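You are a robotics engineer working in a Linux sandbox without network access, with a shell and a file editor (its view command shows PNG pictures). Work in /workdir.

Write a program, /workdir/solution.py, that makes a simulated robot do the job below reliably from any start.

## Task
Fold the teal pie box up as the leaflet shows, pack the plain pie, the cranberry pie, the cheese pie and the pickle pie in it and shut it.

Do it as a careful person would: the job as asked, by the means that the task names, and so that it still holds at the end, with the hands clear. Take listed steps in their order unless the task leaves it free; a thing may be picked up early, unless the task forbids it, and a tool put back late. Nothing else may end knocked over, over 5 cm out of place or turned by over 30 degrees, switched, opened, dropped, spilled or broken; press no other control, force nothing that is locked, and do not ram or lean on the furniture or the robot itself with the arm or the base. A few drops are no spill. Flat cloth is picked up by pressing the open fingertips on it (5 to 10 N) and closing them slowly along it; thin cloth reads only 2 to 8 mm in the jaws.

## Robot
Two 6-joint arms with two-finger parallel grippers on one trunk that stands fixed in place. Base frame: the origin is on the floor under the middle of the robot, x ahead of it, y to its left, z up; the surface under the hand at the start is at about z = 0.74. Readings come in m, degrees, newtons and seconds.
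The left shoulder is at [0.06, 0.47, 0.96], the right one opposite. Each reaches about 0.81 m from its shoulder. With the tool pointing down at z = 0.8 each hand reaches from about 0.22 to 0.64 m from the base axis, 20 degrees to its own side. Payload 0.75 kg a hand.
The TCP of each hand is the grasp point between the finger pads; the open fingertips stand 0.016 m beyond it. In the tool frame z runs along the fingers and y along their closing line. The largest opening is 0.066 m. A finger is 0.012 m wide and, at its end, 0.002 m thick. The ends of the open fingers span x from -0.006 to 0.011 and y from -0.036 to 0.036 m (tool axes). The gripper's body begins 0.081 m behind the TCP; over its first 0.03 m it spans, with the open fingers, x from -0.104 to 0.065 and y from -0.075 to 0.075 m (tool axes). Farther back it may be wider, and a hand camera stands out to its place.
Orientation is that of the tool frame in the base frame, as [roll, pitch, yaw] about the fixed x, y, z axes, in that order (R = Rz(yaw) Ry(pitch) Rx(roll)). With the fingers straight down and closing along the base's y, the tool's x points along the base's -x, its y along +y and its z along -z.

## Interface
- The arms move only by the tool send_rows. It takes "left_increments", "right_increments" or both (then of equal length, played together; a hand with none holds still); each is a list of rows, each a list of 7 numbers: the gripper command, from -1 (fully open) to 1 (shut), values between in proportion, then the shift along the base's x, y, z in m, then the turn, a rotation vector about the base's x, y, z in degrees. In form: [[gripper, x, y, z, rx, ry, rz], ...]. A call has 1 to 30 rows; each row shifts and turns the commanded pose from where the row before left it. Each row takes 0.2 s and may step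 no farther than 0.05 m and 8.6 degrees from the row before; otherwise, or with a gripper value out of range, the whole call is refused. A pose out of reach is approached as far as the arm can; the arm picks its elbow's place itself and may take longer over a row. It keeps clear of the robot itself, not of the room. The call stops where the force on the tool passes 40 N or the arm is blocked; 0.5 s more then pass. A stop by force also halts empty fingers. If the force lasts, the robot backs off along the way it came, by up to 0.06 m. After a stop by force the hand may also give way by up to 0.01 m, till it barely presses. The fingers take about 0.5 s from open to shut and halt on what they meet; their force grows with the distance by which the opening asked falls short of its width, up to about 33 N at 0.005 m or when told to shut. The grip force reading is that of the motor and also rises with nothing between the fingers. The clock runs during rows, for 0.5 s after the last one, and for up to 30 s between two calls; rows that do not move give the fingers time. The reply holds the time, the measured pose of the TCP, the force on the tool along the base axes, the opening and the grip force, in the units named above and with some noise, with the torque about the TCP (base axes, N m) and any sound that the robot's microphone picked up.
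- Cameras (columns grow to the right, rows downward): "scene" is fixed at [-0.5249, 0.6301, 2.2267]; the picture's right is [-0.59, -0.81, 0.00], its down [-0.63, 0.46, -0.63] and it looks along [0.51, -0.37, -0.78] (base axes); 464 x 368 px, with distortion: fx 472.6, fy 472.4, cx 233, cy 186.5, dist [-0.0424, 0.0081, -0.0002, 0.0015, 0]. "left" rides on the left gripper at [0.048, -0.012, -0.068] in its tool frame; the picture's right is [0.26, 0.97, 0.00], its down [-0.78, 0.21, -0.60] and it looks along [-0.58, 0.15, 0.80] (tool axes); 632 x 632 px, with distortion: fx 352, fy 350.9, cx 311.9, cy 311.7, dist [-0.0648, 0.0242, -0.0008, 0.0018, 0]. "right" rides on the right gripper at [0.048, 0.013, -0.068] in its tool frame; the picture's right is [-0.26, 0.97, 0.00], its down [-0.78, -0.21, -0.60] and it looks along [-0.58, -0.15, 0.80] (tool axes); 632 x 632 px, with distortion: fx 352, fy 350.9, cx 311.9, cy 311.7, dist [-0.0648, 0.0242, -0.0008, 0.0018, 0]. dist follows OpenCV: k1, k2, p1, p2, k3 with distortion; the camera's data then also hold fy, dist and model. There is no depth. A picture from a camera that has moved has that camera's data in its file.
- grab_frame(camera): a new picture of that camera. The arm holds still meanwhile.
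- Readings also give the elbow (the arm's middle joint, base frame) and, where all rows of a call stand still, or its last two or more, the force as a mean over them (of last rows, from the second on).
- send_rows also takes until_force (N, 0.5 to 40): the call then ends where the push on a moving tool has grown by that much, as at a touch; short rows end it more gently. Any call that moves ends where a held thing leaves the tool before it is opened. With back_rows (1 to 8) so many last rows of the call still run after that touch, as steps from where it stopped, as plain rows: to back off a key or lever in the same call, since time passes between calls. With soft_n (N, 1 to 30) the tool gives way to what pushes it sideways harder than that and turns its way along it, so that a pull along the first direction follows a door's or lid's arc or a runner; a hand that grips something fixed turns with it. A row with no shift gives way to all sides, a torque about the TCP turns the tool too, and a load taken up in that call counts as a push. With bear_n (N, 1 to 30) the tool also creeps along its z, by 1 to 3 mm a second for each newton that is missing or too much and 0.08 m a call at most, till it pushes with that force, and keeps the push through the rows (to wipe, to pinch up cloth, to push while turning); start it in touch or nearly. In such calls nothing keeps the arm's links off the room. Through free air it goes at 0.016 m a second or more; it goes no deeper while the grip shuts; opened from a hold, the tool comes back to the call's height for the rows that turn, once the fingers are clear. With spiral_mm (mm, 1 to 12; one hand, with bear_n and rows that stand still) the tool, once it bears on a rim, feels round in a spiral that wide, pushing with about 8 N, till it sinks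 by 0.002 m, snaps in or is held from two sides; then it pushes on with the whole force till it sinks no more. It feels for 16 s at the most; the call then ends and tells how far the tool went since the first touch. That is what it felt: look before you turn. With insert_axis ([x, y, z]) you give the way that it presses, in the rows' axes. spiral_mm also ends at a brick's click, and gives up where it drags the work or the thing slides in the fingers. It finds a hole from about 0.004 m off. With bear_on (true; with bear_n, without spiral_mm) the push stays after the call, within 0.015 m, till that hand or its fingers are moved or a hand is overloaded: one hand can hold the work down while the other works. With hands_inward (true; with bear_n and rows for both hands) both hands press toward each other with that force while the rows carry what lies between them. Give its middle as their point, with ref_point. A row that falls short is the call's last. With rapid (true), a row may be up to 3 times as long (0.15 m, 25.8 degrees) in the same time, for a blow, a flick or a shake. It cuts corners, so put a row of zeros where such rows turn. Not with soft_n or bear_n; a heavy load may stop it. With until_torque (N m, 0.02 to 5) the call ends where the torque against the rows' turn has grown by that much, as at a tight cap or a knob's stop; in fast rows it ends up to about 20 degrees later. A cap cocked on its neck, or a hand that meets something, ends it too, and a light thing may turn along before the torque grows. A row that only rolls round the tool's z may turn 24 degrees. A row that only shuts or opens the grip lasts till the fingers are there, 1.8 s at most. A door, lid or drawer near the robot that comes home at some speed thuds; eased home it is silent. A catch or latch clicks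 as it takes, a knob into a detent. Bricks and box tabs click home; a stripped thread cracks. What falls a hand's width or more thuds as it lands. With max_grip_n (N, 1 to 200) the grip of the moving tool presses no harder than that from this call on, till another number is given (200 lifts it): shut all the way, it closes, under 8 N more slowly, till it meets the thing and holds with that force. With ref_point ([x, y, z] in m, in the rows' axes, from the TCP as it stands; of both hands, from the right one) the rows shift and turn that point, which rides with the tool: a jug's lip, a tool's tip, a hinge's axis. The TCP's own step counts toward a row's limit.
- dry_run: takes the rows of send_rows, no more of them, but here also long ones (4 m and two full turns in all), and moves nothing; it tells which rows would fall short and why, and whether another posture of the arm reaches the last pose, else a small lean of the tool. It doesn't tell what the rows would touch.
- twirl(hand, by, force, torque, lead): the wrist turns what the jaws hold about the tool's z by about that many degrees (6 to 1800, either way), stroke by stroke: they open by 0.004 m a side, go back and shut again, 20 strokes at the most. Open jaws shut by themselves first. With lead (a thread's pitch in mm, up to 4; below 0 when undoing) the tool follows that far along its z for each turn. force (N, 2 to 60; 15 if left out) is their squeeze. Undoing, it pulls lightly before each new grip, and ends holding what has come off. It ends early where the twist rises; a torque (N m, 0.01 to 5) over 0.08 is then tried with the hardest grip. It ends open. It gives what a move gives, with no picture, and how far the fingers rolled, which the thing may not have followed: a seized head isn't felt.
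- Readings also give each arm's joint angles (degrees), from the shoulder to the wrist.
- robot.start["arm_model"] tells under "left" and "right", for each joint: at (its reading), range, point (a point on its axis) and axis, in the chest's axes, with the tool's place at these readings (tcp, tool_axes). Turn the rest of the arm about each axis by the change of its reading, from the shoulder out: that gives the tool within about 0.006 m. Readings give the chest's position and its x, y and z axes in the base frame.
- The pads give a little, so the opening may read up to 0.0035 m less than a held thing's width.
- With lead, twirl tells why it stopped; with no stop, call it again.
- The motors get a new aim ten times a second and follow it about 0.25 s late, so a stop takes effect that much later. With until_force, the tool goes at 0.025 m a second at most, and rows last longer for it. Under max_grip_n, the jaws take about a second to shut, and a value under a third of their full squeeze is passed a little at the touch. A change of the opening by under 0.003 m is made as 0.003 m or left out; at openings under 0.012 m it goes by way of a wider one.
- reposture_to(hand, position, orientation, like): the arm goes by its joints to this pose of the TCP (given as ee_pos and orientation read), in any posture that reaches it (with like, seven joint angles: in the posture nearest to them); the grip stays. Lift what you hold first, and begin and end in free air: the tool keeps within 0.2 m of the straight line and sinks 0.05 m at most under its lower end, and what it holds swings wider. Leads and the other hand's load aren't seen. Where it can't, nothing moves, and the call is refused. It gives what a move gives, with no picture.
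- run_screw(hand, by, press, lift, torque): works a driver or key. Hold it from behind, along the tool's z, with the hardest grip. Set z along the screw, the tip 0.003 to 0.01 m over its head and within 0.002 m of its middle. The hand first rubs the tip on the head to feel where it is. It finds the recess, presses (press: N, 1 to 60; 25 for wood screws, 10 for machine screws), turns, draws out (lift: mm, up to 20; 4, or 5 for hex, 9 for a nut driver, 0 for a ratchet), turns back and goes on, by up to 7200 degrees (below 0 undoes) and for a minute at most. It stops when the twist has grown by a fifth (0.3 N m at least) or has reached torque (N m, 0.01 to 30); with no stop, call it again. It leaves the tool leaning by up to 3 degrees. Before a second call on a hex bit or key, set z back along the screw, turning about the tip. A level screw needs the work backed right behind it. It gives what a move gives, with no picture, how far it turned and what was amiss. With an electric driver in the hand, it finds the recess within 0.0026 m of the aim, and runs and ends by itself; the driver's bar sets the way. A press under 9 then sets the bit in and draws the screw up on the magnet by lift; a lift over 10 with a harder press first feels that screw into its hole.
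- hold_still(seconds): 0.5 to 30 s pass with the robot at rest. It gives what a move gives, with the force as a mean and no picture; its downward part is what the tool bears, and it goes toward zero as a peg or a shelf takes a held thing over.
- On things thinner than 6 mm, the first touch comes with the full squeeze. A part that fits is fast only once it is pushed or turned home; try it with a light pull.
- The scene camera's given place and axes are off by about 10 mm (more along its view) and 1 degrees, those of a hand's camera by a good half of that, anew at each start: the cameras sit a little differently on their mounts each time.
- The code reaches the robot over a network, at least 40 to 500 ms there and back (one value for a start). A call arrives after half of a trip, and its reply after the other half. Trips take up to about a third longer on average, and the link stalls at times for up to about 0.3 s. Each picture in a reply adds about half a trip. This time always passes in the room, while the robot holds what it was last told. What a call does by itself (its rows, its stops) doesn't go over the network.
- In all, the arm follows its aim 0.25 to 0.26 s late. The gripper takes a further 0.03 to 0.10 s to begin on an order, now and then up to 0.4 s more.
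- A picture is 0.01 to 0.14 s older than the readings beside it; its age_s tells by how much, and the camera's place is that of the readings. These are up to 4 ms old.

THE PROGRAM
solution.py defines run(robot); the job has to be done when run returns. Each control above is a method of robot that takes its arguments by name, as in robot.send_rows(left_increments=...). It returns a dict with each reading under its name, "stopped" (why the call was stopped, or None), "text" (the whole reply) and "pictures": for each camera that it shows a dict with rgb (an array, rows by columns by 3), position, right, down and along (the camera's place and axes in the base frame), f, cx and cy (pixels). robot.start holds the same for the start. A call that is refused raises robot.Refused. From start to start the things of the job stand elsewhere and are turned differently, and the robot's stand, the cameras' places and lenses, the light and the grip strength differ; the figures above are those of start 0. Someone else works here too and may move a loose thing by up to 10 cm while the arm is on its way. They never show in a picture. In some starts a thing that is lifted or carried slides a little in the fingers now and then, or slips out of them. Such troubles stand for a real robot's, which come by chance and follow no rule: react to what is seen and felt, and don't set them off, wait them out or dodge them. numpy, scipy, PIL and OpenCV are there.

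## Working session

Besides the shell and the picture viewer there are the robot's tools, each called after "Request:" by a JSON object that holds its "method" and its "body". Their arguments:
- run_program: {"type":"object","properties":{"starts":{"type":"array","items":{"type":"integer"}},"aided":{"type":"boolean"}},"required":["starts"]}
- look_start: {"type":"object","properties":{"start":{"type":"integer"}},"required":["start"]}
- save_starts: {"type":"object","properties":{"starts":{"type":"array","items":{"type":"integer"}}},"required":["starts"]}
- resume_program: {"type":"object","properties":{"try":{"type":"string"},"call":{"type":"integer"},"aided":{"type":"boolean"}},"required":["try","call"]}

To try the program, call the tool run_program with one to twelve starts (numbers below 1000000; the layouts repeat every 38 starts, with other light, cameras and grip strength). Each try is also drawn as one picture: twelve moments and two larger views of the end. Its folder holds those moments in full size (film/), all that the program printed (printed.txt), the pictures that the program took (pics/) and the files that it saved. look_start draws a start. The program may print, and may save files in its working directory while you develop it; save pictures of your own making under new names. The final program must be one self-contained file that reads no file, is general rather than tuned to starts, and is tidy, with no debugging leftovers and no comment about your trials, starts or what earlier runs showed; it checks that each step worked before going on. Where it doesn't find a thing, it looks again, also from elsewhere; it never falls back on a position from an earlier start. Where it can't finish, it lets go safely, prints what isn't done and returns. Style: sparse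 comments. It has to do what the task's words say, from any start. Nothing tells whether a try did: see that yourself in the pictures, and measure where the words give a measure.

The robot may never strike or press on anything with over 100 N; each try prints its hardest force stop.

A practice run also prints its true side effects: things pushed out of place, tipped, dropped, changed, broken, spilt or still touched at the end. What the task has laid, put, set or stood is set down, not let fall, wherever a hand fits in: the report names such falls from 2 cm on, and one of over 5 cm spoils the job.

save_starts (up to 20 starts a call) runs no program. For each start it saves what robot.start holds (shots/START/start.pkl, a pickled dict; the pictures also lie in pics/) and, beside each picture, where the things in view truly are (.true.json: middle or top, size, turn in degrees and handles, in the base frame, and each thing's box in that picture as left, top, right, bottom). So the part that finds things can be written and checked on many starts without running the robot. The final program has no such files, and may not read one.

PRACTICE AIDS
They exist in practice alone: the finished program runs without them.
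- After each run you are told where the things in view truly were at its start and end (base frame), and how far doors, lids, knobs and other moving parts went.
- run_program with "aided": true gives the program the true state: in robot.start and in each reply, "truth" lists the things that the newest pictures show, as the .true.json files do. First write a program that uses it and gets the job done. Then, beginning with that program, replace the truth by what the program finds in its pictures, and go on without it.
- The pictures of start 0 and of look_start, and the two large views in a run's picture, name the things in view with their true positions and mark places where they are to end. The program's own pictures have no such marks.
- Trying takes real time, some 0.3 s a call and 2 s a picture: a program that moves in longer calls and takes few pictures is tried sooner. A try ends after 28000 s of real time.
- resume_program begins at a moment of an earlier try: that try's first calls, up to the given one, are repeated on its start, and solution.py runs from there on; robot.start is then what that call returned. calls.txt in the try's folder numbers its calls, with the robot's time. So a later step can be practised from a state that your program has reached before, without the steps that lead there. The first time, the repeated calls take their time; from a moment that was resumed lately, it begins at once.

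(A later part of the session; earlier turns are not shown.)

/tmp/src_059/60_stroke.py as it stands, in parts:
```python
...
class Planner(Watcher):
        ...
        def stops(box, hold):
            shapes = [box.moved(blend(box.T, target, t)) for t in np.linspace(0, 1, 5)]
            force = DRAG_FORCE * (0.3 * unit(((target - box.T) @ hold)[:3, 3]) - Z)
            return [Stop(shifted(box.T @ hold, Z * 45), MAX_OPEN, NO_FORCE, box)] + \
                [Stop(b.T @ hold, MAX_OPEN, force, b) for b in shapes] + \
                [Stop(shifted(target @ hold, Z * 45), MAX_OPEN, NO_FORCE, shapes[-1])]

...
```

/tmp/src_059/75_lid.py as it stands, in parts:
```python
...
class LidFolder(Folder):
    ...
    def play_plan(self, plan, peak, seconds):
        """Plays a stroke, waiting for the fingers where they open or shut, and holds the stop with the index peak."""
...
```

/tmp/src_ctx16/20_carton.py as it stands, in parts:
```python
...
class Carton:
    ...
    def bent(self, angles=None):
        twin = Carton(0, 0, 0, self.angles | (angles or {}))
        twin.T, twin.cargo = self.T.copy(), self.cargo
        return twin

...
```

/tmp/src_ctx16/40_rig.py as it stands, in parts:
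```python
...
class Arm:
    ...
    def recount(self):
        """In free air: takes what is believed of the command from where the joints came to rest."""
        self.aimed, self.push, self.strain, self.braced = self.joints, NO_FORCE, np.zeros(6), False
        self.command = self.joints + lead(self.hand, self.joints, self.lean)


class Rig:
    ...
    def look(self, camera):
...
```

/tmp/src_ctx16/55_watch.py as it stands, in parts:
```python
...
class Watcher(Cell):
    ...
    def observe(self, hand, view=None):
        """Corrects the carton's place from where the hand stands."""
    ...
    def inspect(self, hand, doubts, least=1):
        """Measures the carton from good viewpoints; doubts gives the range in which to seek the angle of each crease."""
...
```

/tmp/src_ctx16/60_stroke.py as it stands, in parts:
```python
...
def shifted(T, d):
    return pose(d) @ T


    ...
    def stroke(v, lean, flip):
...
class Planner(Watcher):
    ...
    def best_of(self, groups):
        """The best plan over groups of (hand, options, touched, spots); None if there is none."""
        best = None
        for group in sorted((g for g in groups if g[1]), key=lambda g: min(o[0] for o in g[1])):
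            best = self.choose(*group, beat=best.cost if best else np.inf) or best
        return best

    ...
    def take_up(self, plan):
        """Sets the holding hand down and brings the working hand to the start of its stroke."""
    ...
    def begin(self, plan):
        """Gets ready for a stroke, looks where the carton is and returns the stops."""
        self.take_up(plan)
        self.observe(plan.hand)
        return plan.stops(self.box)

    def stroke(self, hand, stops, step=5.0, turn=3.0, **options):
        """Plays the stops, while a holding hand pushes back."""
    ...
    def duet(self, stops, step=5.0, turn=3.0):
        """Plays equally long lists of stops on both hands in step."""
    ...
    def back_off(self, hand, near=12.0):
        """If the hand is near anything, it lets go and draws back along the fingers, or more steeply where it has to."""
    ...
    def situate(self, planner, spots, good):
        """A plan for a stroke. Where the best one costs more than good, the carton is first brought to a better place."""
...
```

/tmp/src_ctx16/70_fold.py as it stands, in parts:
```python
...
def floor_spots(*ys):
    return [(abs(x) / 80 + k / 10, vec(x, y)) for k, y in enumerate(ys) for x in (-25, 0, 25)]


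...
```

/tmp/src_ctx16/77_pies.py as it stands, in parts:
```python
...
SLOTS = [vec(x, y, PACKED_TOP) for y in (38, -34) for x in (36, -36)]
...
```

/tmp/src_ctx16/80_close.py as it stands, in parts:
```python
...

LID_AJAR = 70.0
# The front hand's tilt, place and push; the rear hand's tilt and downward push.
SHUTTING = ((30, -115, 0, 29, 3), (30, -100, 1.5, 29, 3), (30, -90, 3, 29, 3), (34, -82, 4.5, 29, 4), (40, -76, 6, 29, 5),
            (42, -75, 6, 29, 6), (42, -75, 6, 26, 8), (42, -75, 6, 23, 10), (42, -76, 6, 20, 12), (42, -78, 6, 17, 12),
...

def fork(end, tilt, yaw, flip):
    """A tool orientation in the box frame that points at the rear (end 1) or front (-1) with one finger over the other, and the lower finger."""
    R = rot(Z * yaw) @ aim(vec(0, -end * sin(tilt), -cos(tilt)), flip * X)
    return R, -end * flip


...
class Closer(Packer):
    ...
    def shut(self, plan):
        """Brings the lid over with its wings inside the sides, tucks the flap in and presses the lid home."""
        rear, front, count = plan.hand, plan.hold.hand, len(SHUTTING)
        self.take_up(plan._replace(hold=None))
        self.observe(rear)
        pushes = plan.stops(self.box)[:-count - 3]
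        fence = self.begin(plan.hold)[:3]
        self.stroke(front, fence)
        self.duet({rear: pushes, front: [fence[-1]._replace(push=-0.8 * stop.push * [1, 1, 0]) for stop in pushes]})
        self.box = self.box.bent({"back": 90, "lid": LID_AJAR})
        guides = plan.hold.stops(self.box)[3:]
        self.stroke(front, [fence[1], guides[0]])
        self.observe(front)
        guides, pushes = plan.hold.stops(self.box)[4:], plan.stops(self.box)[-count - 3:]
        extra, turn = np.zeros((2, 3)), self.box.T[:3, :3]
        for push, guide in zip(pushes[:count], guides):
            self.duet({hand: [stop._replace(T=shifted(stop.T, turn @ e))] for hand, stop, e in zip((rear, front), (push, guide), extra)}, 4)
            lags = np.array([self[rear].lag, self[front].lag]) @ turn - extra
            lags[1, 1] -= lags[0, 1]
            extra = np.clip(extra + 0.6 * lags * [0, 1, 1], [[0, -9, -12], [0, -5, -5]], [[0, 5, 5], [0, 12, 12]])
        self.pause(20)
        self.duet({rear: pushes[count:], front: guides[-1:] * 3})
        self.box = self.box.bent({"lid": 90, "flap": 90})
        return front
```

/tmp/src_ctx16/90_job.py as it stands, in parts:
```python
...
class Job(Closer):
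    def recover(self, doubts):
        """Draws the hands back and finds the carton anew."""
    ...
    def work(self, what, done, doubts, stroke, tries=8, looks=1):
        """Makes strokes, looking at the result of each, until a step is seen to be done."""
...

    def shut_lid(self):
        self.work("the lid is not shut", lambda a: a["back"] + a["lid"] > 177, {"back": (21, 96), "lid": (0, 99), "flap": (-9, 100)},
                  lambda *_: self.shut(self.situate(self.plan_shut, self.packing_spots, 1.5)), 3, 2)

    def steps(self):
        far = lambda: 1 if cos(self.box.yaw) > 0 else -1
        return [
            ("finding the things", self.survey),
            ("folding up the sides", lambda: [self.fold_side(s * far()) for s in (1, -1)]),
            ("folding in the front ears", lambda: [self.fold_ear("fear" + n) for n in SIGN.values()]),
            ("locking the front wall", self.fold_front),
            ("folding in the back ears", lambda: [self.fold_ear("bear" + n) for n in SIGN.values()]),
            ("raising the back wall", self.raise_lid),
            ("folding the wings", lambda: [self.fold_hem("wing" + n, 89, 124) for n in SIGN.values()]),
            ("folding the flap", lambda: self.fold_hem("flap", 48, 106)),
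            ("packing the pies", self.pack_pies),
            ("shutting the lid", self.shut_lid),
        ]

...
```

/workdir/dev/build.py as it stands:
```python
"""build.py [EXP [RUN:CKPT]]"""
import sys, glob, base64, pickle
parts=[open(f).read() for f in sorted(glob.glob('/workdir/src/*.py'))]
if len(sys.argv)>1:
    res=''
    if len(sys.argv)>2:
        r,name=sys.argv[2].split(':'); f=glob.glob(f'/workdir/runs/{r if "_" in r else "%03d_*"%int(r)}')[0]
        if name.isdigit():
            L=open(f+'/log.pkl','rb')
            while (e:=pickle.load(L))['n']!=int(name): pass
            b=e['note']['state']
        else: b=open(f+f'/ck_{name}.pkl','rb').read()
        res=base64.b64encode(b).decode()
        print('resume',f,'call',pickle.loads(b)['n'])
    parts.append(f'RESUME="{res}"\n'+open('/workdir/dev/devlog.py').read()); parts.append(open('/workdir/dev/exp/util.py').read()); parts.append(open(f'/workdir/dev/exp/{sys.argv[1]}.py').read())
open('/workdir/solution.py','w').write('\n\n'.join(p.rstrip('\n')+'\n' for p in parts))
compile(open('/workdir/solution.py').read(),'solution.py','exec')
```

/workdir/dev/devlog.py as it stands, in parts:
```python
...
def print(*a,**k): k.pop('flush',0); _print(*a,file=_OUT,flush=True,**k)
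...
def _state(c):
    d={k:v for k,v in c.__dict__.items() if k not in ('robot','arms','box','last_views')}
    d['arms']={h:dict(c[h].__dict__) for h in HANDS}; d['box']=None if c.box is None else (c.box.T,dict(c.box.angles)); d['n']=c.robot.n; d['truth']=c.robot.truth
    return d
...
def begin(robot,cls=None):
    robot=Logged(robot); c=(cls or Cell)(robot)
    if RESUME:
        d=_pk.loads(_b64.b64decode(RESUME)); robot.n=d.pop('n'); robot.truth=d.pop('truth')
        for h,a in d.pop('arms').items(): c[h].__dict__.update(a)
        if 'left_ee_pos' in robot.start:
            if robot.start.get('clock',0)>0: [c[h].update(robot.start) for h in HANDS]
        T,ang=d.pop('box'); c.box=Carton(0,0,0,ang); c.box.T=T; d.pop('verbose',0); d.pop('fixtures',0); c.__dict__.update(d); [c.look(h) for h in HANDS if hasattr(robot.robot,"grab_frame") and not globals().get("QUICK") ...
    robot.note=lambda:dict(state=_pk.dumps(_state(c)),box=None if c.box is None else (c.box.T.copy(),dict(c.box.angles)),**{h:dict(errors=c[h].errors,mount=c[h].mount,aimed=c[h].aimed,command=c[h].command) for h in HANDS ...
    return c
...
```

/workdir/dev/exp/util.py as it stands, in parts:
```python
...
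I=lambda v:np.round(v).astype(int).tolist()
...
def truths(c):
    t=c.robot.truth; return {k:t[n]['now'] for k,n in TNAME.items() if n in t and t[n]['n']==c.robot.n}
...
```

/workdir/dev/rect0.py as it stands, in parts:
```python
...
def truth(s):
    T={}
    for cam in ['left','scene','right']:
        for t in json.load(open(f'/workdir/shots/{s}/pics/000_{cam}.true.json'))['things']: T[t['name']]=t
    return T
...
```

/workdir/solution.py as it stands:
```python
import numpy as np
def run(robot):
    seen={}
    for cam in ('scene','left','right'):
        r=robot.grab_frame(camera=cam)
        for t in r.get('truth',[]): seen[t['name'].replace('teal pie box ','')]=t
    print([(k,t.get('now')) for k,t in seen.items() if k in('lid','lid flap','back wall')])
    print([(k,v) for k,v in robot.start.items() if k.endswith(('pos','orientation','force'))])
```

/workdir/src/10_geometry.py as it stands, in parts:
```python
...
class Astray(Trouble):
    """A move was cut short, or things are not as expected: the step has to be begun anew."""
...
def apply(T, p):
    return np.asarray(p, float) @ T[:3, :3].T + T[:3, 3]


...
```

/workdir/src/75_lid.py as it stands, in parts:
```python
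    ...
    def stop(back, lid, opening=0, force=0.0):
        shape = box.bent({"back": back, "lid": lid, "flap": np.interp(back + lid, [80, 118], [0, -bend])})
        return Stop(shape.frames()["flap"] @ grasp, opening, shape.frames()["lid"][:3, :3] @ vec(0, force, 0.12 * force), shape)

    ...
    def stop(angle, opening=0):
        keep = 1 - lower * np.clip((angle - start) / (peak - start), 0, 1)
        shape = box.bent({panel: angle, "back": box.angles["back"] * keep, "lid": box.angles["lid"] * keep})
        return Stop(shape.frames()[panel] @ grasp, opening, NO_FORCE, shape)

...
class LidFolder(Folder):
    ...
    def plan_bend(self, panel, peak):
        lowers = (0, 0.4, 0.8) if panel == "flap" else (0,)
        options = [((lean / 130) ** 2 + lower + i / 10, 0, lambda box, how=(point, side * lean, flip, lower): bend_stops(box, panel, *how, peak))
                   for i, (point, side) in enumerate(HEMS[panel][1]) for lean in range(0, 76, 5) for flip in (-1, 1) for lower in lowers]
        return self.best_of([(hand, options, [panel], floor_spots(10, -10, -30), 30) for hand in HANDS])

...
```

```bash
cd /workdir; python3 dev/p.py 82 155 | tail -9; python3 dev/p.py 81 140 | tail -9; sed -n 1,60p src/38_room.py
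```

```text
652 == the lid is not shut
652 PLAN 0.36 l+1 at [3,194,72]
654 PLAN 0.30 r+0 at [3,-113,45]
656 moved r [0.6 4.4] -0.9
661 moved r [0.1 -5.3] 1.5 bear-=90 back=90 lid=70 box=376,-46,1
676 peak side+=90 ridge=80 inner=99 back=87 lid=95 flap=85 box=376,-57,1 lag 0,0,-2
687 SEE r [380,-56] 1 back=87/87 lid=94/95 flap=62/85! || side-=90 bear-=89 wing-=98
687 DONE
690 END box=376,-57,1 real 3473
627 == the lid is not shut
627 PLAN 0.41 l+1 at [3,245,72]
630 PLAN 0.36 r+0 at [3,-113,45]
632 moved r [5.3 2.7] -0.3 flap=57
638 moved r [3.6 -3.3] 1.5 side-=89 side+=89 bear-=90 back=90 lid=68 box=342,-9,2
653 peak side-=90 side+=90 back=88 lid=95 wing+=96 flap=85 box=345,-21,1 lag -2,0,-2
662 SEE r [350,-13] 0 back=90/87 lid=91/95 flap=51/85! side+=95/90! bear-=80/89! || bear-=89 box=345,-22,0
662 DONE
665 END box=345,-22,0 real 2865
# ---------------------------------------------------------------- keeping clear

def chains(hand, Q):
    """The frames of the joints and of the TCP for many sets of joint angles at once."""
    Q = np.atleast_2d(Q)
    T, frames = np.tile(pose(SHOULDER[hand]), (len(Q), 1, 1)), []
    for j, (link, axis) in enumerate(zip(LINKS, JOINT_AXES)):
        a, b = (0, 1) if axis[2] else (2, 0)
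        step = np.tile(pose(link), (len(Q), 1, 1))
        step[:, a, a] = step[:, b, b] = cos(Q[:, j])
        step[:, b, a], step[:, a, b] = sin(Q[:, j]), -sin(Q[:, j])
        T = T @ step
        frames.append(T)
    return np.stack(frames + [T @ pose(Z * FLANGE_TO_TCP)], 1)


def inverses(hand, T):
    """Joint angles for many TCP poses at once."""
    w = T[..., :3, 3] - WRIST_TO_TCP * T[..., :3, 2] - SHOULDER[hand]
    bend = np.degrees(np.arccos(np.clip(((w * w).sum(-1) - UPPER_ARM ** 2 - FOREARM ** 2) / (2 * UPPER_ARM * FOREARM), -1, 1)))
    q1, q3 = atan(w[..., 1], w[..., 0]), bend + atan(59.55, 300)
    q2 = atan(np.hypot(w[..., 0], w[..., 1]), w[..., 2]) - atan(FOREARM * sin(bend), UPPER_ARM + FOREARM * cos(bend)) - atan(59.55, 300)
    forearm = Rotation.from_euler("ZY", np.stack([q1, q2 + q3], -1).reshape(-1, 2), degrees=True).as_matrix()
    W = forearm.reshape(*q1.shape, 3, 3).swapaxes(-1, -2) @ T[..., :3, :3]
    return np.stack([q1, q2, q3, atan(W[..., 1, 2], W[..., 0, 2]), atan(np.hypot(W[..., 0, 2], W[..., 1, 2]), W[..., 2, 2]),
                     atan(W[..., 2, 1], -W[..., 2, 0])], -1)


def poses(p, R):
    T = np.zeros((*np.broadcast_shapes(p.shape[:-1], R.shape[:-2]), 4, 4))
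    T[..., :3, :3], T[..., :3, 3], T[..., 3, 3] = R, p, 1
    return T


def ease(Q):
    """Degrees left before a joint limit, the stretched elbow or the straight wrist."""
    return np.minimum(Q - vec(-175, -104, 24, -150, 15, -170), vec(175, 70, 178, 150, 126, 170) - Q).min(-1)


def finger_hull(depths):
    return np.array([(x, y, TIP_Z - d) for d in depths for x in (-1.7 - 0.362 * d, 7.9 + 0.206 * d)
                     for y in (0, TIP_THICK + 0.425 * min(d, 63))])


HULL, FINE_HULL = finger_hull((0, 5, 11, 17, 24, 32, 41, 51, 63, 78)), finger_hull(np.arange(0, 60, 0.7))


def finger_points(opening, fingers=(-1, 1), hull=HULL):
    """Points on the fingers' edges, in the tool frame."""
    return np.vstack([(hull + Y * opening / 2) * [1, s, 1] for s in fingers])


# frame, centre and radius of the balls that stand for the arm
BALLS = [(1, (0, 0, z), 42) for z in (0, 75, 150, 225, 300)] + [(2, (0, 0, z), 38) for z in (0, 55, 110, 165, 220, 260, 300)] + [
    (6, (0, 0, -165), 36), (6, (0, 0, -128), 38), (6, (-80, 0, -108), 26), (6, (-48, 0, -122), 24), (6, (44, 0, -98), 23),
    (6, (48, 0, -74), 12), (6, (-100, 0, -120), 17)] + [(6, (0, y, -101), 21) for y in (-57, -29, 0, 29, 57)] + [
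    (6, (x, y, -86), 5) for x in (-14, 14) for y in (-73, 73)] + [
    (6, (x, y, -88), 5) for x in (-99, -65, 62) for y in (-18, 18)]
BALL_FRAME, BALL_CENTRE, BALL_RADIUS = (np.array(c) for c in zip(*BALLS))
ON_HAND, BULKY = BALL_FRAME == 6, np.flatnonzero(BALL_RADIUS > 20)[9:]
```

```bash
cd /workdir && cat > dev/exp/horn.py <<'EOF'
BASE=SHUTTING
def table(t,y=(-76,-75),f=6):
    return ((30,-115,0,29,3),(30,-100,1.5,29,3),(30,-90,3,29,3),(min(t,34),-82,4.5,29,4),(min(t,40),y[0],f,29,5),(t,y[1],f,29,6),(t,y[1],f,26,8),(t,y[1],f,23,10),(t,y[1]-1,f,20,12),(t,y[1]-3,f,17,12))+BASE[10:]
def trial(c,tab,name):
    global SHUTTING
    SHUTTING=tab; plan=c.situate(c.plan_shut,c.packing_spots,1.5); self=c
    rear, front, count = plan.hand, plan.hold.hand, len(SHUTTING)
    self.take_up(plan._replace(hold=None)); self.observe(rear)
    pushes = plan.stops(self.box)[:-count - 3]
    fence = self.begin(plan.hold)[:3]
    self.stroke(front, fence)
    self.duet({rear: pushes, front: [fence[-1]._replace(push=-0.8 * stop.push * [1, 1, 0]) for stop in pushes]})
    self.box = self.box.bent({"back": 90, "lid": LID_AJAR})
    guides = plan.hold.stops(self.box)[3:]
    self.stroke(front, [fence[1], guides[0]]); self.observe(front)
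    guides, pushes = plan.hold.stops(self.box)[4:], plan.stops(self.box)[-count - 3:]
    extra, turn = np.zeros((2, 3)), self.box.T[:3, :3]; B=inv(self.box.T); print('TRIAL',name)
    for k,(push, guide) in enumerate(zip(pushes[:10], guides)):
        self.duet({hand: [stop._replace(T=shifted(stop.T, turn @ e))] for hand, stop, e in zip((rear, front), (push, guide), extra)}, 4)
        lags = np.array([self[rear].lag, self[front].lag]) @ turn - extra
        lags[1, 1] -= lags[0, 1]
        extra = np.clip(extra + 0.6 * lags * [0, 1, 1], [[0, -9, -12], [0, -5, -5]], [[0, 5, 5], [0, 12, 12]])
        if k>=3:
            c.look(front); t=truths(c); b=c.robot.truth['teal pie box']
            print(k,'lid',t.get('lid'),'flap',t.get('flap'),'boxy',round(apply(B,np.array(b['centre'])*1000)[1]),'horn',I(apply(B,c[front].tip())),'F',I(c[rear].force@turn),I(c[front].force@turn))
            if t.get('lid',0)>75: break
    self.duet({rear:[pushes[0]],front:[guide]},4); self.duet({rear:[pushes[0]],front:[guides[0]]},4)
    self.duet({rear: [pushes[0]._replace(T=shifted(pushes[0].T,turn@vec(0,d,d/2)),push=NO_FORCE) for d in (20,50,80)], front: guides[-1:] * 3})
    c.box=c.box.bent({'back':52,'lid':50,'flap':60}); c.back_off(front); c.inspect(front,{"back": (21, 96), "lid": (0, 99), "flap": (-9, 100)},2)
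def run(robot):
    c=begin(robot,Dev)
    for t in (42,32,42,26):
        try: trial(c,table(t),t)
        except Exception as e: print(_tb.format_exc()[-600:]); break
    _print(''.join(l for l in open('dev.txt') if 'PLAN' not in l and 'moved' not in l))
EOF
python3 dev/build.py horn 082_start155:652
```

```text
resume /workdir/runs/082_start155 call 652
```

Request:
{"method": "resume_program", "body": {"try": "082_start155", "call": 652, "aided": true}}

```text
start 155: the program ran to its end; ended at 2344 s after 133 calls; force stops 0; side effects: none; picture: runs/089_start155/film.png
truly, at the start (base frame, m): teal pie box middle [0.469, 0.091, 0.741], turned -16.0 degrees; plain pie middle [0.408, -0.348, 0.76], turned -48.0 degrees; teal pie box inside top [0.469, 0.092, 0.743], turned -16.0 degrees; cranberry pie middle [0.466, -0.414, 0.76], turned -8.0 degrees; cheese pie middle [0.473, -0.289, 0.76], turned 32.0 degrees; pickle pie middle [0.532, -0.355, 0.76], turned 72.0 degrees; teal pie box left front ear middle [0.332, 0.008, 0.741], turned to -0.0 degrees (shut 90.0, open 0.0); teal pie box wall top middle [0.43, -0.044, 0.741], turned to 0.0 degrees (shut 90.0, open 0.0); teal pie box inner wall middle [0.424, -0.069, 0.741], turned to 0.0 degrees (shut 90.0, open 0.0); teal pie box front wall middle [0.437, -0.019, 0.741], turned to -0.0 degrees (shut 90.0, open 0.0); teal pie box left side middle [0.363, 0.12, 0.741], turned to 0.0 degrees (shut 90.0, open 0.0); teal pie box right front ear middle [0.542, -0.051, 0.741], turned to -0.0 degrees (shut 90.0, open 0.0); teal pie box left back ear middle [0.395, 0.23, 0.741], turned to 0.0 degrees (shut 90.0, open 0.0); pie tray middle [0.47, -0.352, 0.744], turned -48.0 degrees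; teal pie box right side middle [0.574, 0.061, 0.741], turned to 0.0 degrees (shut 90.0, open 0.0); teal pie box back wall middle [0.5, 0.201, 0.741], turned to -0.0 degrees (shut 90.0, open 0.0)
truly, at the end (base frame, m): teal pie box middle [0.371, -0.066, 0.741], turned 2.0 degrees; plain pie middle [0.406, -0.028, 0.759], turned 119.0 degrees; teal pie box inside top [0.371, -0.064, 0.743], turned 2.0 degrees; cranberry pie middle [0.333, -0.029, 0.759], turned -22.0 degrees; cheese pie middle [0.408, -0.103, 0.759], turned 122.0 degrees; pickle pie middle [0.334, -0.106, 0.759], turned -2.0 degrees; teal pie box lid middle [0.368, 0.041, 0.862], turned to 46.9 degrees (shut 90.0, open 0.0); teal pie box right lid wing middle [0.447, 0.026, 0.863], turned to 99.1 degrees (shut 90.0, open 0.0); teal pie box back wall middle [0.368, 0.04, 0.759], turned to 51.5 degrees (shut 90.0, open 0.0); teal pie box left lid wing middle [0.289, 0.021, 0.863], turned to 98.8 degrees (shut 90.0, open 0.0); teal pie box right back ear middle [0.43, 0.026, 0.765], turned to 85.9 degrees (shut 90.0, open 0.0); teal pie box left back ear middle [0.307, 0.022, 0.765], turned to 85.9 degrees (shut 90.0, open 0.0); teal pie box lid flap middle [0.369, 0.011, 0.951], turned to 71.2 degrees (shut 90.0, open 0.0); teal pie box right side middle [0.458, -0.064, 0.764], turned to 88.7 degrees (shut 90.0, open 0.0); teal pie box left side middle [0.284, -0.068, 0.764], turned to 88.6 degrees (shut 90.0, open 0.0); teal pie box wall top middle [0.373, -0.154, 0.787], turned to 79.4 degrees (shut 90.0, open 0.0)
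truly, parts that move: teal pie box left front ear turns from 90 (shut) to 0 (open) degrees: -0 at the start, -52.2 to 138.7 on the way, 89.6 at the end; teal pie box wall top turns from 90 (shut) to 0 (open) degrees: 0 at the start, 0 to 98.5 on the way, 79.4 at the end; teal pie box inner wall turns from 90 (shut) to 0 (open) degrees: 0 at the start, 0 to 110 on the way, 99.5 at the end; teal pie box front wall turns from 90 (shut) to 0 (open) degrees: -0 at the start, -0.8 to 90.9 on the way, 89.5 at the end; teal pie box left side turns from 90 (shut) to 0 (open) degrees: 0 at the start, 0 to 152.5 on the way, 88.6 at the end; teal pie box right front ear turns from 90 (shut) to 0 (open) degrees: -0 at the start, -67.9 to 135 on the way, 89.6 at the end; teal pie box left back ear turns from 90 (shut) to 0 (open) degrees: 0 at the start, -52.1 to 135 on the way, 85.9 at the end; teal pie box right side turns from 90 (shut) to 0 (open) degrees: 0 at the start, 0 to 157.4 on the way, 88.7 at the end
TRIAL 42
3 lid 67.7 flap 89.8 boxy -3 horn [-2, -85, 56] F [3, 1, 3] [2, -2, 0]
4 lid 67.2 flap 99.4 boxy -4 horn [-4, -77, 57] F [4, 0, 4] [1, -3, 0]
5 lid 67.5 flap 99.5 boxy -4 horn [-4, -77, 56] F [-1, 7, 12] [2, -2, -1]
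6 lid 67.6 flap 101.9 boxy -7 horn [-5, -79, 55] F [-6, 12, 14] [1, -3, -4]
7 lid 67.8 flap 104.9 boxy -11 horn [-5, -80, 54] F [-7, 14, 18] [5, 0, -10]
8 lid 72.3 flap 116.8 boxy -15 horn [-5, -82, 54] F [-7, 15, 24] [6, 0, -13]
9 lid 76.4 flap 121.7 boxy -15 horn [-7, -84, 54] F [-3, 9, 18] [5, -2, -5]
689 SEE r [377, -51] 0 back=50/51 lid=47/45 flap=70/69 || side-=89 side+=89 bear-=86 bear+=86 box=375,-51,0
TRIAL 32
3 lid 69.1 flap 92.6 boxy -2 horn [-3, -84, 57] F [6, -2, -2] [-3, -4, 1]
4 lid 68.0 flap 106.4 boxy -3 horn [-4, -76, 58] F [6, -2, 0] [-3, -4, 1]
5 lid 68.1 flap 110.3 boxy -3 horn [-4, -74, 57] F [2, 3, 6] [-4, -5, 2]
6 lid 70.7 flap 116.7 boxy -5 horn [-5, -73, 56] F [-5, 10, 7] [-2, -3, -1]
7 lid 71.3 flap 116.4 boxy -6 horn [-5, -75, 55] F [-6, 14, 15] [2, -2, -6]
8 lid 77.5 flap 111.4 boxy -7 horn [-6, -82, 51] F [-7, 12, 15] [5, -1, -9]
721 SEE r [377, -56] 1 back=49/51 lid=49/46 flap=69/69 || box=374,-55,1
TRIAL 42
3 lid 70.0 flap 93.3 boxy -3 horn [-2, -84, 57] F [6, -4, -3] [2, -1, 2]
4 lid 68.9 flap 106.2 boxy -4 horn [-4, -75, 57] F [5, -1, 0] [1, -1, 2]
5 lid 69.1 flap 107.9 boxy -5 horn [-5, -73, 57] F [0, 2, 4] [1, -1, 2]
6 lid 69.7 flap 110.9 boxy -7 horn [-5, -74, 54] F [-5, 9, 9] [2, -2, 0]
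7 lid 73.3 flap 117.3 boxy -7 horn [-7, -75, 53] F [-4, 8, 9] [5, 1, -7]
8 lid 76.8 flap 121.9 boxy -8 horn [-7, -77, 54] F [-4, 10, 13] [5, 0, -8]
754 SEE r [372, -64] 1 ridge=84/79! back=49/51 lid=49/47 flap=71/71 || box=370,-63,0
TRIAL 26
3 lid 70.6 flap 96.5 boxy -3 horn [-1, -83, 57] F [4, -2, -2] [-3, -3, 1]
4 lid 69.6 flap 111.1 boxy -4 horn [-2, -75, 58] F [5, -3, 0] [-3, -5, 1]
5 lid 69.7 flap 113.3 boxy -4 horn [-3, -74, 58] F [1, 3, 5] [-4, -7, 3]
6 lid 70.4 flap 112.5 boxy -4 horn [-1, -75, 56] F [-5, 11, 9] [-3, -8, 1]
7 lid 70.1 flap 112.1 boxy -6 horn [0, -77, 55] F [-6, 16, 14] [2, -5, -6]
8 lid 76.6 flap 106.2 boxy -6 horn [-3, -84, 51] F [-5, 13, 15] [6, -3, -8]
785 SEE r [372, -66] 2 ridge=84/79! back=49/52 lid=50/47 flap=71/71 side+=94/89! || box=371,-66,2
```

```bash
cd /workdir && cat > dev/exp/horn2.py <<'EOF'
class Tr(Dev):
    tracing=0
    def duet(c,stops,step=5.0,turn=3.0):
        super().duet(stops,step,turn)
        if step==4:
            rear,front=list(stops); c.tracing+=1; B=inv(c.box.T); R=c.box.T[:3,:3]
            if 3<c.tracing%100<13:
                c.look(front); t=truths(c); b=c.robot.truth['teal pie box']; y=apply(B,np.array(b['centre'])*1000)[1]
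                print(c.tracing%100-1,'lid',t.get('lid'),'flap',t.get('flap'),'boxy',round(y),'horn',I(apply(B,c[front].tip())-Y*y),'up',round(max(c[rear].tip(f)[2] for f in(1,-1))-TABLE),'F',I(c[rear].force@R),I(c[front].force@R))
        else: c.tracing=0
def run(robot):
    c=begin(robot,Tr)
    if globals().get('FRESH'):
        for h in HANDS: c[h].lean=np.zeros(6); c[h].recount(); c[h].grip=c[h].opening
        c.recover(LID_RANGE|{'flap':(-30,100)})
    try: c.shut_lid(); print('DONE')
    except Exception as e: print(_tb.format_exc()[-600:])
    _print(''.join(l for l in open('dev.txt') if 'moved' not in l))
EOF
python3 - <<'EOF'
p='/workdir/src/80_close.py'; s=open(p).read()
old=s[s.index('SHUTTING = '):s.index('\n\n\ndef fork')]
new='''SHUTTING = ((30, -115, 0, 29, 3), (30, -100, 1.5, 29, 3), (30, -90, 3, 29, 3), (31, -82, 4.5, 29, 4), (32, -76, 6, 29, 5),
            (32, -75, 6, 29, 6), (35, -75, 6, 26, 8), (39, -75, 6, 23, 10), (42, -76, 6, 20, 12), (42, -78, 6, 17, 12),
            (42, -86, 3, 15, 11), (42, -110, 0, 14, 10), (42, -130, 0, 10, 12), (42, -130, 0, 8, 15))'''
open(p,'w').write(s.replace(old,new))
EOF
python3 dev/build.py horn2 082_start155:652
```

```text
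resume /workdir/runs/082_start155 call 652
```

Request:
{"method": "resume_program", "body": {"try": "082_start155", "call": 652, "aided": true}}

```text
start 155: the program ran to its end; ended at 2130 s after 44 calls; force stops 0; side effects: none; picture: runs/090_start155/film.png
truly, at the start (base frame, m): teal pie box middle [0.469, 0.091, 0.741], turned -16.0 degrees; plain pie middle [0.408, -0.348, 0.76], turned -48.0 degrees; teal pie box inside top [0.469, 0.092, 0.743], turned -16.0 degrees; cranberry pie middle [0.466, -0.414, 0.76], turned -8.0 degrees; cheese pie middle [0.473, -0.289, 0.76], turned 32.0 degrees; pickle pie middle [0.532, -0.355, 0.76], turned 72.0 degrees; teal pie box left front ear middle [0.332, 0.008, 0.741], turned to -0.0 degrees (shut 90.0, open 0.0); teal pie box wall top middle [0.43, -0.044, 0.741], turned to 0.0 degrees (shut 90.0, open 0.0); teal pie box inner wall middle [0.424, -0.069, 0.741], turned to 0.0 degrees (shut 90.0, open 0.0); teal pie box front wall middle [0.437, -0.019, 0.741], turned to -0.0 degrees (shut 90.0, open 0.0); teal pie box left side middle [0.363, 0.12, 0.741], turned to 0.0 degrees (shut 90.0, open 0.0); teal pie box right front ear middle [0.542, -0.051, 0.741], turned to -0.0 degrees (shut 90.0, open 0.0); teal pie box left back ear middle [0.395, 0.23, 0.741], turned to 0.0 degrees (shut 90.0, open 0.0); pie tray middle [0.47, -0.352, 0.744], turned -48.0 degrees; teal pie box right side middle [0.574, 0.061, 0.741], turned to 0.0 degrees (shut 90.0, open 0.0); teal pie box back wall middle [0.5, 0.201, 0.741], turned to -0.0 degrees (shut 90.0, open 0.0)
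truly, at the end (base frame, m): teal pie box middle [0.377, -0.049, 0.741], turned 1.0 degrees; teal pie box inside top [0.377, -0.047, 0.743], turned 1.0 degrees; teal pie box back wall middle [0.375, 0.043, 0.764], turned to 90.0 degrees (shut 90.0, open 0.0); teal pie box left back ear middle [0.314, 0.039, 0.764], turned to 89.6 degrees (shut 90.0, open 0.0); teal pie box lid middle [0.377, -0.044, 0.784], turned to 91.6 degrees (shut 90.0, open 0.0); teal pie box right lid wing middle [0.456, -0.046, 0.767], turned to 99.3 degrees (shut 90.0, open 0.0); teal pie box left lid wing middle [0.297, -0.047, 0.767], turned to 98.9 degrees (shut 90.0, open 0.0); teal pie box right side middle [0.463, -0.048, 0.764], turned to 89.3 degrees (shut 90.0, open 0.0); teal pie box left side middle [0.29, -0.05, 0.764], turned to 89.3 degrees (shut 90.0, open 0.0); teal pie box wall top middle [0.378, -0.137, 0.787], turned to 79.4 degrees (shut 90.0, open 0.0); teal pie box lid flap middle [0.378, -0.13, 0.764], turned to 88.7 degrees (shut 90.0, open 0.0); teal pie box inner wall middle [0.378, -0.134, 0.766], turned to 99.6 degrees (shut 90.0, open 0.0); teal pie box front wall middle [0.378, -0.141, 0.764], turned to 89.5 degrees (shut 90.0, open 0.0); pie box leaflet middle [0.801, -0.056, 0.873], turned -106.0 degrees; pie tray middle [0.47, -0.352, 0.744], turned -48.0 degrees
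truly, parts that move: teal pie box left front ear turns from 90 (shut) to 0 (open) degrees: -0 at the start, -0 to 89.6 on the way, 89.6 at the end; teal pie box wall top turns from 90 (shut) to 0 (open) degrees: 0 at the start, 0 to 79.4 on the way, 79.4 at the end; teal pie box inner wall turns from 90 (shut) to 0 (open) degrees: 0 at the start, 0 to 99.6 on the way, 99.6 at the end; teal pie box front wall turns from 90 (shut) to 0 (open) degrees: -0 at the start, -0 to 90.6 on the way, 89.5 at the end; teal pie box left side turns from 90 (shut) to 0 (open) degrees: 0 at the start, 0 to 89.3 on the way, 89.3 at the end; teal pie box right front ear turns from 90 (shut) to 0 (open) degrees: -0 at the start, -0 to -0 on the way, -0 at the end; teal pie box left back ear turns from 90 (shut) to 0 (open) degrees: 0 at the start, 0 to 90.4 on the way, 89.6 at the end; teal pie box right side turns from 90 (shut) to 0 (open) degrees: 0 at the start, 0 to 89.3 on the way, 89.3 at the end
654 == the lid is not shut
654 PLAN 0.31 l+1 at [3, 194, 72] z [0, -93, -37] y [0, 37, -93] ease 17 
656 PLAN 0.30 r+0 at [3, -113, 45] z [0, 72, -69] y [0, 69, 72] ease 20 
3 lid 67.6 flap 90.3 boxy -3 horn [-1, -82, 57] up 71 F [4, 1, 3] [-4, -5, 0]
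4 lid 66.6 flap 102.6 boxy -5 horn [-2, -73, 57] up 72 F [2, 5, 7] [-2, -6, 0]
5 lid 67.2 flap 105.5 boxy -5 horn [-3, -72, 56] up 71 F [1, 6, 12] [-3, -6, -1]
6 lid 72.1 flap 113.0 boxy -5 horn [-8, -71, 55] up 67 F [-3, 10, 10] [1, -1, -1]
7 lid 76.5 flap 119.6 boxy -5 horn [-8, -71, 55] up 62 F [-4, 7, 10] [0, -3, 0]
8 lid 79.1 flap 120.1 boxy -5 horn [-8, -74, 56] up 59 F [-2, 10, 11] [0, -4, -1]
9 lid 81.6 flap 118.4 boxy -6 horn [-8, -76, 54] up 57 F [-5, 11, 12] [5, -1, -2]
10 lid 89.5 flap 90.8 boxy -5 horn [-6, -84, 60] up 49 F [-2, 3, 5] [4, 3, -4]
11 lid 91.5 flap 88.8 boxy -5 horn [-1, -113, 57] up 47 F [-3, 3, 4] [5, 1, -4]
688   peak side-=89 back=91 lid=91 box=376,-48,1 lag [0.9 1.2 0.6]
696 SEE r [381, -48] 1 back=90/90 lid=91/92 flap=67/89! bear-=82/90! || box=377,-49,1
DONE
```

```bash
cd /workdir && python3 - <<'EOF'
p='/workdir/src/80_close.py'; s=open(p).read()
old='''        for push, guide in zip(pushes[:count], guides):
            self.duet('''
new='''        for index, (push, guide) in enumerate(zip(pushes[:count], guides)):
            if index == FLAP_IN and max(self[rear].tip(finger)[2] for finger in (-1, 1)) > TABLE + 65:
                self.stroke(rear, pushes[:1])
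                raise Astray("the flap did not slide in")
            self.duet('''
assert old in s; s=s.replace(old,new)
s=s.replace("LID_AJAR = 70.0\n","LID_AJAR, FLAP_IN = 70.0, 10\n").replace("# The front hand's tilt, place and push; the rear hand's tilt and downward push.","# The front hand's tilt, place and push; the rear hand's tilt and downward push. From row FLAP_IN on the front hand leaves.")
open(p,'w').write(s)
p='/workdir/src/75_lid.py'; s=open(p).read()
old='''        return self.best_of([(hand, options, [panel], floor_spots(10, -10, -30), 30) for hand in HANDS])'''
new='''        return self.best_of([(hand, options, [panel], None if self.box.cargo else floor_spots(10, -10, -30), 30) for hand in HANDS])'''
assert old in s; open(p,'w').write(s.replace(old,new))
p='/workdir/src/90_job.py'; s=open(p).read()
old=s[s.index("    def shut_lid(self):"):s.index("    def steps(self):")]
new='''    def shut_lid(self):
        def stroke(angles, _):
            if angles["flap"] < 40 and angles["back"] + angles["lid"] < 150:
                return self.play_plan(self.situate(lambda: self.plan_bend("flap", 112), self.packing_spots, 2.5), -6, 3)
            return self.shut(self.situate(self.plan_shut, self.packing_spots, 1.5))

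        self.work("the lid is not shut", lambda a: a["back"] + a["lid"] > 177,
                  {"back": (21, 96), "lid": (0, 99), "flap": (-24, 100)}, stroke, 7, 2)

'''
open(p,'w').write(s.replace(old,new))
EOF
(echo 'FRESH=True'; cat dev/exp/horn2.py) > dev/exp/horn3.py; python3 dev/build.py horn3 084_start322:596
```

```text
resume /workdir/runs/084_start322 call 596
```

Request:
{"method": "resume_program", "body": {"try": "083_start322", "call": 589, "aided": true}}

```text
start 322: the program ran to its end; ended at 2042 s after 131 calls; force stops 0; side effects: bx plain broken; bx cranberry broken; picture: runs/091_start322/film.png
truly, at the start (base frame, m): teal pie box middle [0.41, 0.076, 0.741], turned -2.0 degrees; plain pie middle [0.463, -0.286, 0.76], turned 26.0 degrees; teal pie box inside top [0.41, 0.077, 0.743], turned -2.0 degrees; cranberry pie middle [0.542, -0.248, 0.76], turned 66.0 degrees; cheese pie middle [0.425, -0.207, 0.76], turned 106.0 degrees; pickle pie middle [0.504, -0.169, 0.76], turned 146.0 degrees; teal pie box left side middle [0.301, 0.079, 0.741], turned to 0.0 degrees (shut 90.0, open 0.0); teal pie box front wall middle [0.407, -0.039, 0.741], turned to -0.0 degrees (shut 90.0, open 0.0); teal pie box left front ear middle [0.298, -0.038, 0.741], turned to -0.0 degrees (shut 90.0, open 0.0); pie tray middle [0.484, -0.227, 0.744], turned 26.0 degrees; teal pie box wall top middle [0.406, -0.064, 0.741], turned to -0.0 degrees (shut 90.0, open 0.0); teal pie box inner wall middle [0.406, -0.09, 0.741], turned to 0.0 degrees (shut 90.0, open 0.0); teal pie box left back ear middle [0.305, 0.192, 0.741], turned to 0.0 degrees (shut 90.0, open 0.0); teal pie box back wall middle [0.414, 0.19, 0.741], turned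 to -0.0 degrees (shut 90.0, open 0.0); teal pie box right side middle [0.519, 0.073, 0.741], turned to 0.0 degrees (shut 90.0, open 0.0); teal pie box right front ear middle [0.516, -0.044, 0.741], turned to -0.0 degrees (shut 90.0, open 0.0)
truly, at the end (base frame, m): teal pie box middle [0.379, -0.012, 0.741], turned 0.0 degrees; teal pie box inside top [0.379, -0.011, 0.743], turned 0.0 degrees; teal pie box back wall middle [0.379, 0.08, 0.764], turned to 88.0 degrees (shut 90.0, open 0.0); teal pie box left back ear middle [0.318, 0.076, 0.764], turned to 89.4 degrees (shut 90.0, open 0.0); teal pie box lid middle [0.379, -0.006, 0.783], turned to 94.2 degrees (shut 90.0, open 0.0); teal pie box wall top middle [0.379, -0.101, 0.787], turned to 79.6 degrees (shut 90.0, open 0.0); teal pie box right lid wing middle [0.459, -0.008, 0.766], turned to 96.2 degrees (shut 90.0, open 0.0); teal pie box left lid wing middle [0.299, -0.008, 0.766], turned to 96.6 degrees (shut 90.0, open 0.0); teal pie box right side middle [0.466, -0.012, 0.764], turned to 89.5 degrees (shut 90.0, open 0.0); teal pie box left front ear middle [0.321, -0.101, 0.764], turned to 89.6 degrees (shut 90.0, open 0.0); teal pie box left side middle [0.293, -0.012, 0.764], turned to 89.5 degrees (shut 90.0, open 0.0); teal pie box inner wall middle [0.379, -0.097, 0.766], turned to 99.4 degrees (shut 90.0, open 0.0); teal pie box front wall middle [0.379, -0.104, 0.764], turned to 89.5 degrees (shut 90.0, open 0.0); teal pie box lid flap middle [0.379, -0.093, 0.762], turned to 85.6 degrees (shut 90.0, open 0.0); pie tray middle [0.483, -0.227, 0.744], turned 26.0 degrees; pie box leaflet middle [0.711, 0.145, 0.873], turned -74.0 degrees
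truly, parts that move: teal pie box left side turns from 90 (shut) to 0 (open) degrees: 0 at the start, 0 to 89.5 on the way, 89.5 at the end; teal pie box front wall turns from 90 (shut) to 0 (open) degrees: -0 at the start, -0 to 90.6 on the way, 89.5 at the end; teal pie box left front ear turns from 90 (shut) to 0 (open) degrees: -0 at the start, -0 to 89.6 on the way, 89.6 at the end; teal pie box wall top turns from 90 (shut) to 0 (open) degrees: -0 at the start, -0 to 79.6 on the way, 79.6 at the end; teal pie box inner wall turns from 90 (shut) to 0 (open) degrees: 0 at the start, 0 to 99.4 on the way, 99.4 at the end; teal pie box left back ear turns from 90 (shut) to 0 (open) degrees: 0 at the start, 0 to 91 on the way, 89.4 at the end; teal pie box back wall turns from 90 (shut) to 0 (open) degrees: -0 at the start, -0 to 90.6 on the way, 88 at the end; teal pie box right side turns from 90 (shut) to 0 (open) degrees: 0 at the start, 0 to 89.5 on the way, 89.5 at the end
598 RECOVER NoneType: None
613 SEE l [377, -7] 0 back=60/54! lid=54/59! flap=-10/-6 bear+=81/86! bear-=81/86! || side-=89 side+=89 bear-=86 bear+=86 ridge=80 wing-=97 wing+=96 box=378,-15,-1
613 == the lid is not shut
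613 SLIDE to [350, 0] 0
614 PLAN 0.82 r+0 at [87, -12, 33] z [-2, 59, -81] y [100, 0, -2] ease 18 
622 SEE r [357, 3] -1  || fear-=90 lid=58 box=357,-3,-2
622 PLAN 1.49 l+0 at [-13, 49, 227] z [64, 16, -75] y [0, -98, -21] ease 15 hold [-1, 7]
632 RECOVER <run_path>.Astray: the holding hand slipped
642 SEE l [356, 0] -1 back=53/53 lid=58/58 flap=-6/-6 || box=357,-3,-1
642 SLIDE to [385, 0] 0
647 PLAN 0.90 r+0 at [87, -9, 35] z [-1, 41, -91] y [100, 0, -1] ease 13 
656 SEE r [381, 3] 0 side-=94/89! || side+=88 box=384,-2,-1
656 PLAN 1.79 l+0 at [-13, 47, 227] z [64, 20, -74] y [0, -97, -26] ease 16 hold [24, 7]
668   peak bear+=82 back=31 lid=35 flap=112 box=383,-3,-1 lag [-1.5 -0.7  0.3]
679 SEE l [384, 1] 0 back=39/41 lid=45/nan flap=62/nan || side+=89 bear-=85 bear+=84 box=382,-3,-1
679 PLAN 0.31 l+1 at [3, 158, 72] z [0, -93, -37] y [0, 37, -93] ease 18 
684 PLAN 0.31 r+0 at [3, -113, 45] z [0, 72, -69] y [0, 69, 72] ease 18 
3 lid 71.0 flap 90.0 boxy -7 horn [-1, -77, 56] up 70 F [3, 1, 5] [-2, -5, 0]
4 lid 67.8 flap 100.9 boxy -7 horn [-1, -71, 57] up 71 F [3, 3, 7] [-2, -6, -1]
5 lid 67.8 flap 102.6 boxy -7 horn [-2, -70, 57] up 71 F [3, 1, 6] [-2, -5, 0]
6 lid 70.9 flap 106.1 boxy -7 horn [-6, -70, 55] up 68 F [-3, 7, 9] [2, -2, -1]
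7 lid 79.5 flap 115.7 boxy -7 horn [-8, -68, 56] up 61 F [0, 5, 7] [0, -2, 1]
8 lid 82.3 flap 115.3 boxy -7 horn [-9, -70, 55] up 59 F [-2, 7, 8] [-1, -3, -1]
9 lid 82.8 flap 113.2 boxy -7 horn [-9, -73, 53] up 57 F [-2, 8, 9] [4, 0, -7]
10 lid 91.8 flap 87.5 boxy -7 horn [-6, -81, 60] up 50 F [0, 3, 4] [5, 4, -5]
11 lid 92.5 flap 87.0 boxy -7 horn [0, -110, 58] up 49 F [-3, 3, 4] [4, 3, -4]
716   peak side-=90 side+=90 back=91 lid=92 flap=89 box=379,-11,0 lag [0.1 0.8 1.9]
727 SEE r [379, -5] 1 back=88/88 lid=92/94 flap=70/86! || bear-=89 box=379,-12,0
DONE
```

```bash
cd /workdir && grep -n "SLOTS\b" src/77_pies.py | head -3; grep -n "cargo" src/*.py; python3 - <<'EOF'
p='/workdir/dev/devlog.py'; s=open(p).read()
s=s.replace("d['n']=c.robot.n;","d['cargo']=() if c.box is None else c.box.cargo; d['n']=c.robot.n;")
s=s.replace("c.box.T=T; d.pop('verbose',0)","c.box.T=T; c.box.cargo=d.pop('cargo',None) or (() if d['pies'] else tuple(vec(*s) for s in SLOTS)); d.pop('verbose',0)")
open(p,'w').write(s)
EOF
python3 dev/build.py horn3 084_start322:596
```

```text
5:SLOTS = [vec(x, y, PACKED_TOP) for y in (38, -34) for x in (36, -36)]
src/20_carton.py:66:        self.shape, self.cargo = None, ()
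src/20_carton.py:70:        twin.T, twin.cargo = self.T.copy(), self.cargo
src/20_carton.py:80:        twin.cargo += (top,)
src/38_room.py:81:        [pie_block(carton.at(*top)) for top in carton.cargo]
src/50_survey.py:203:        packed, known = [self.box.at(*top) for top in self.box.cargo], []
src/55_watch.py:11:        for top in [*self.pies.values(), *(self.box.at(*top) for top in self.box.cargo if self.box.angles["lid"] < 60)]:
src/75_lid.py:69:        return self.best_of([(hand, options, [panel], None if self.box.cargo else floor_spots(10, -10, -30), 30) for hand in HANDS])
resume /workdir/runs/084_start322 call 596
```

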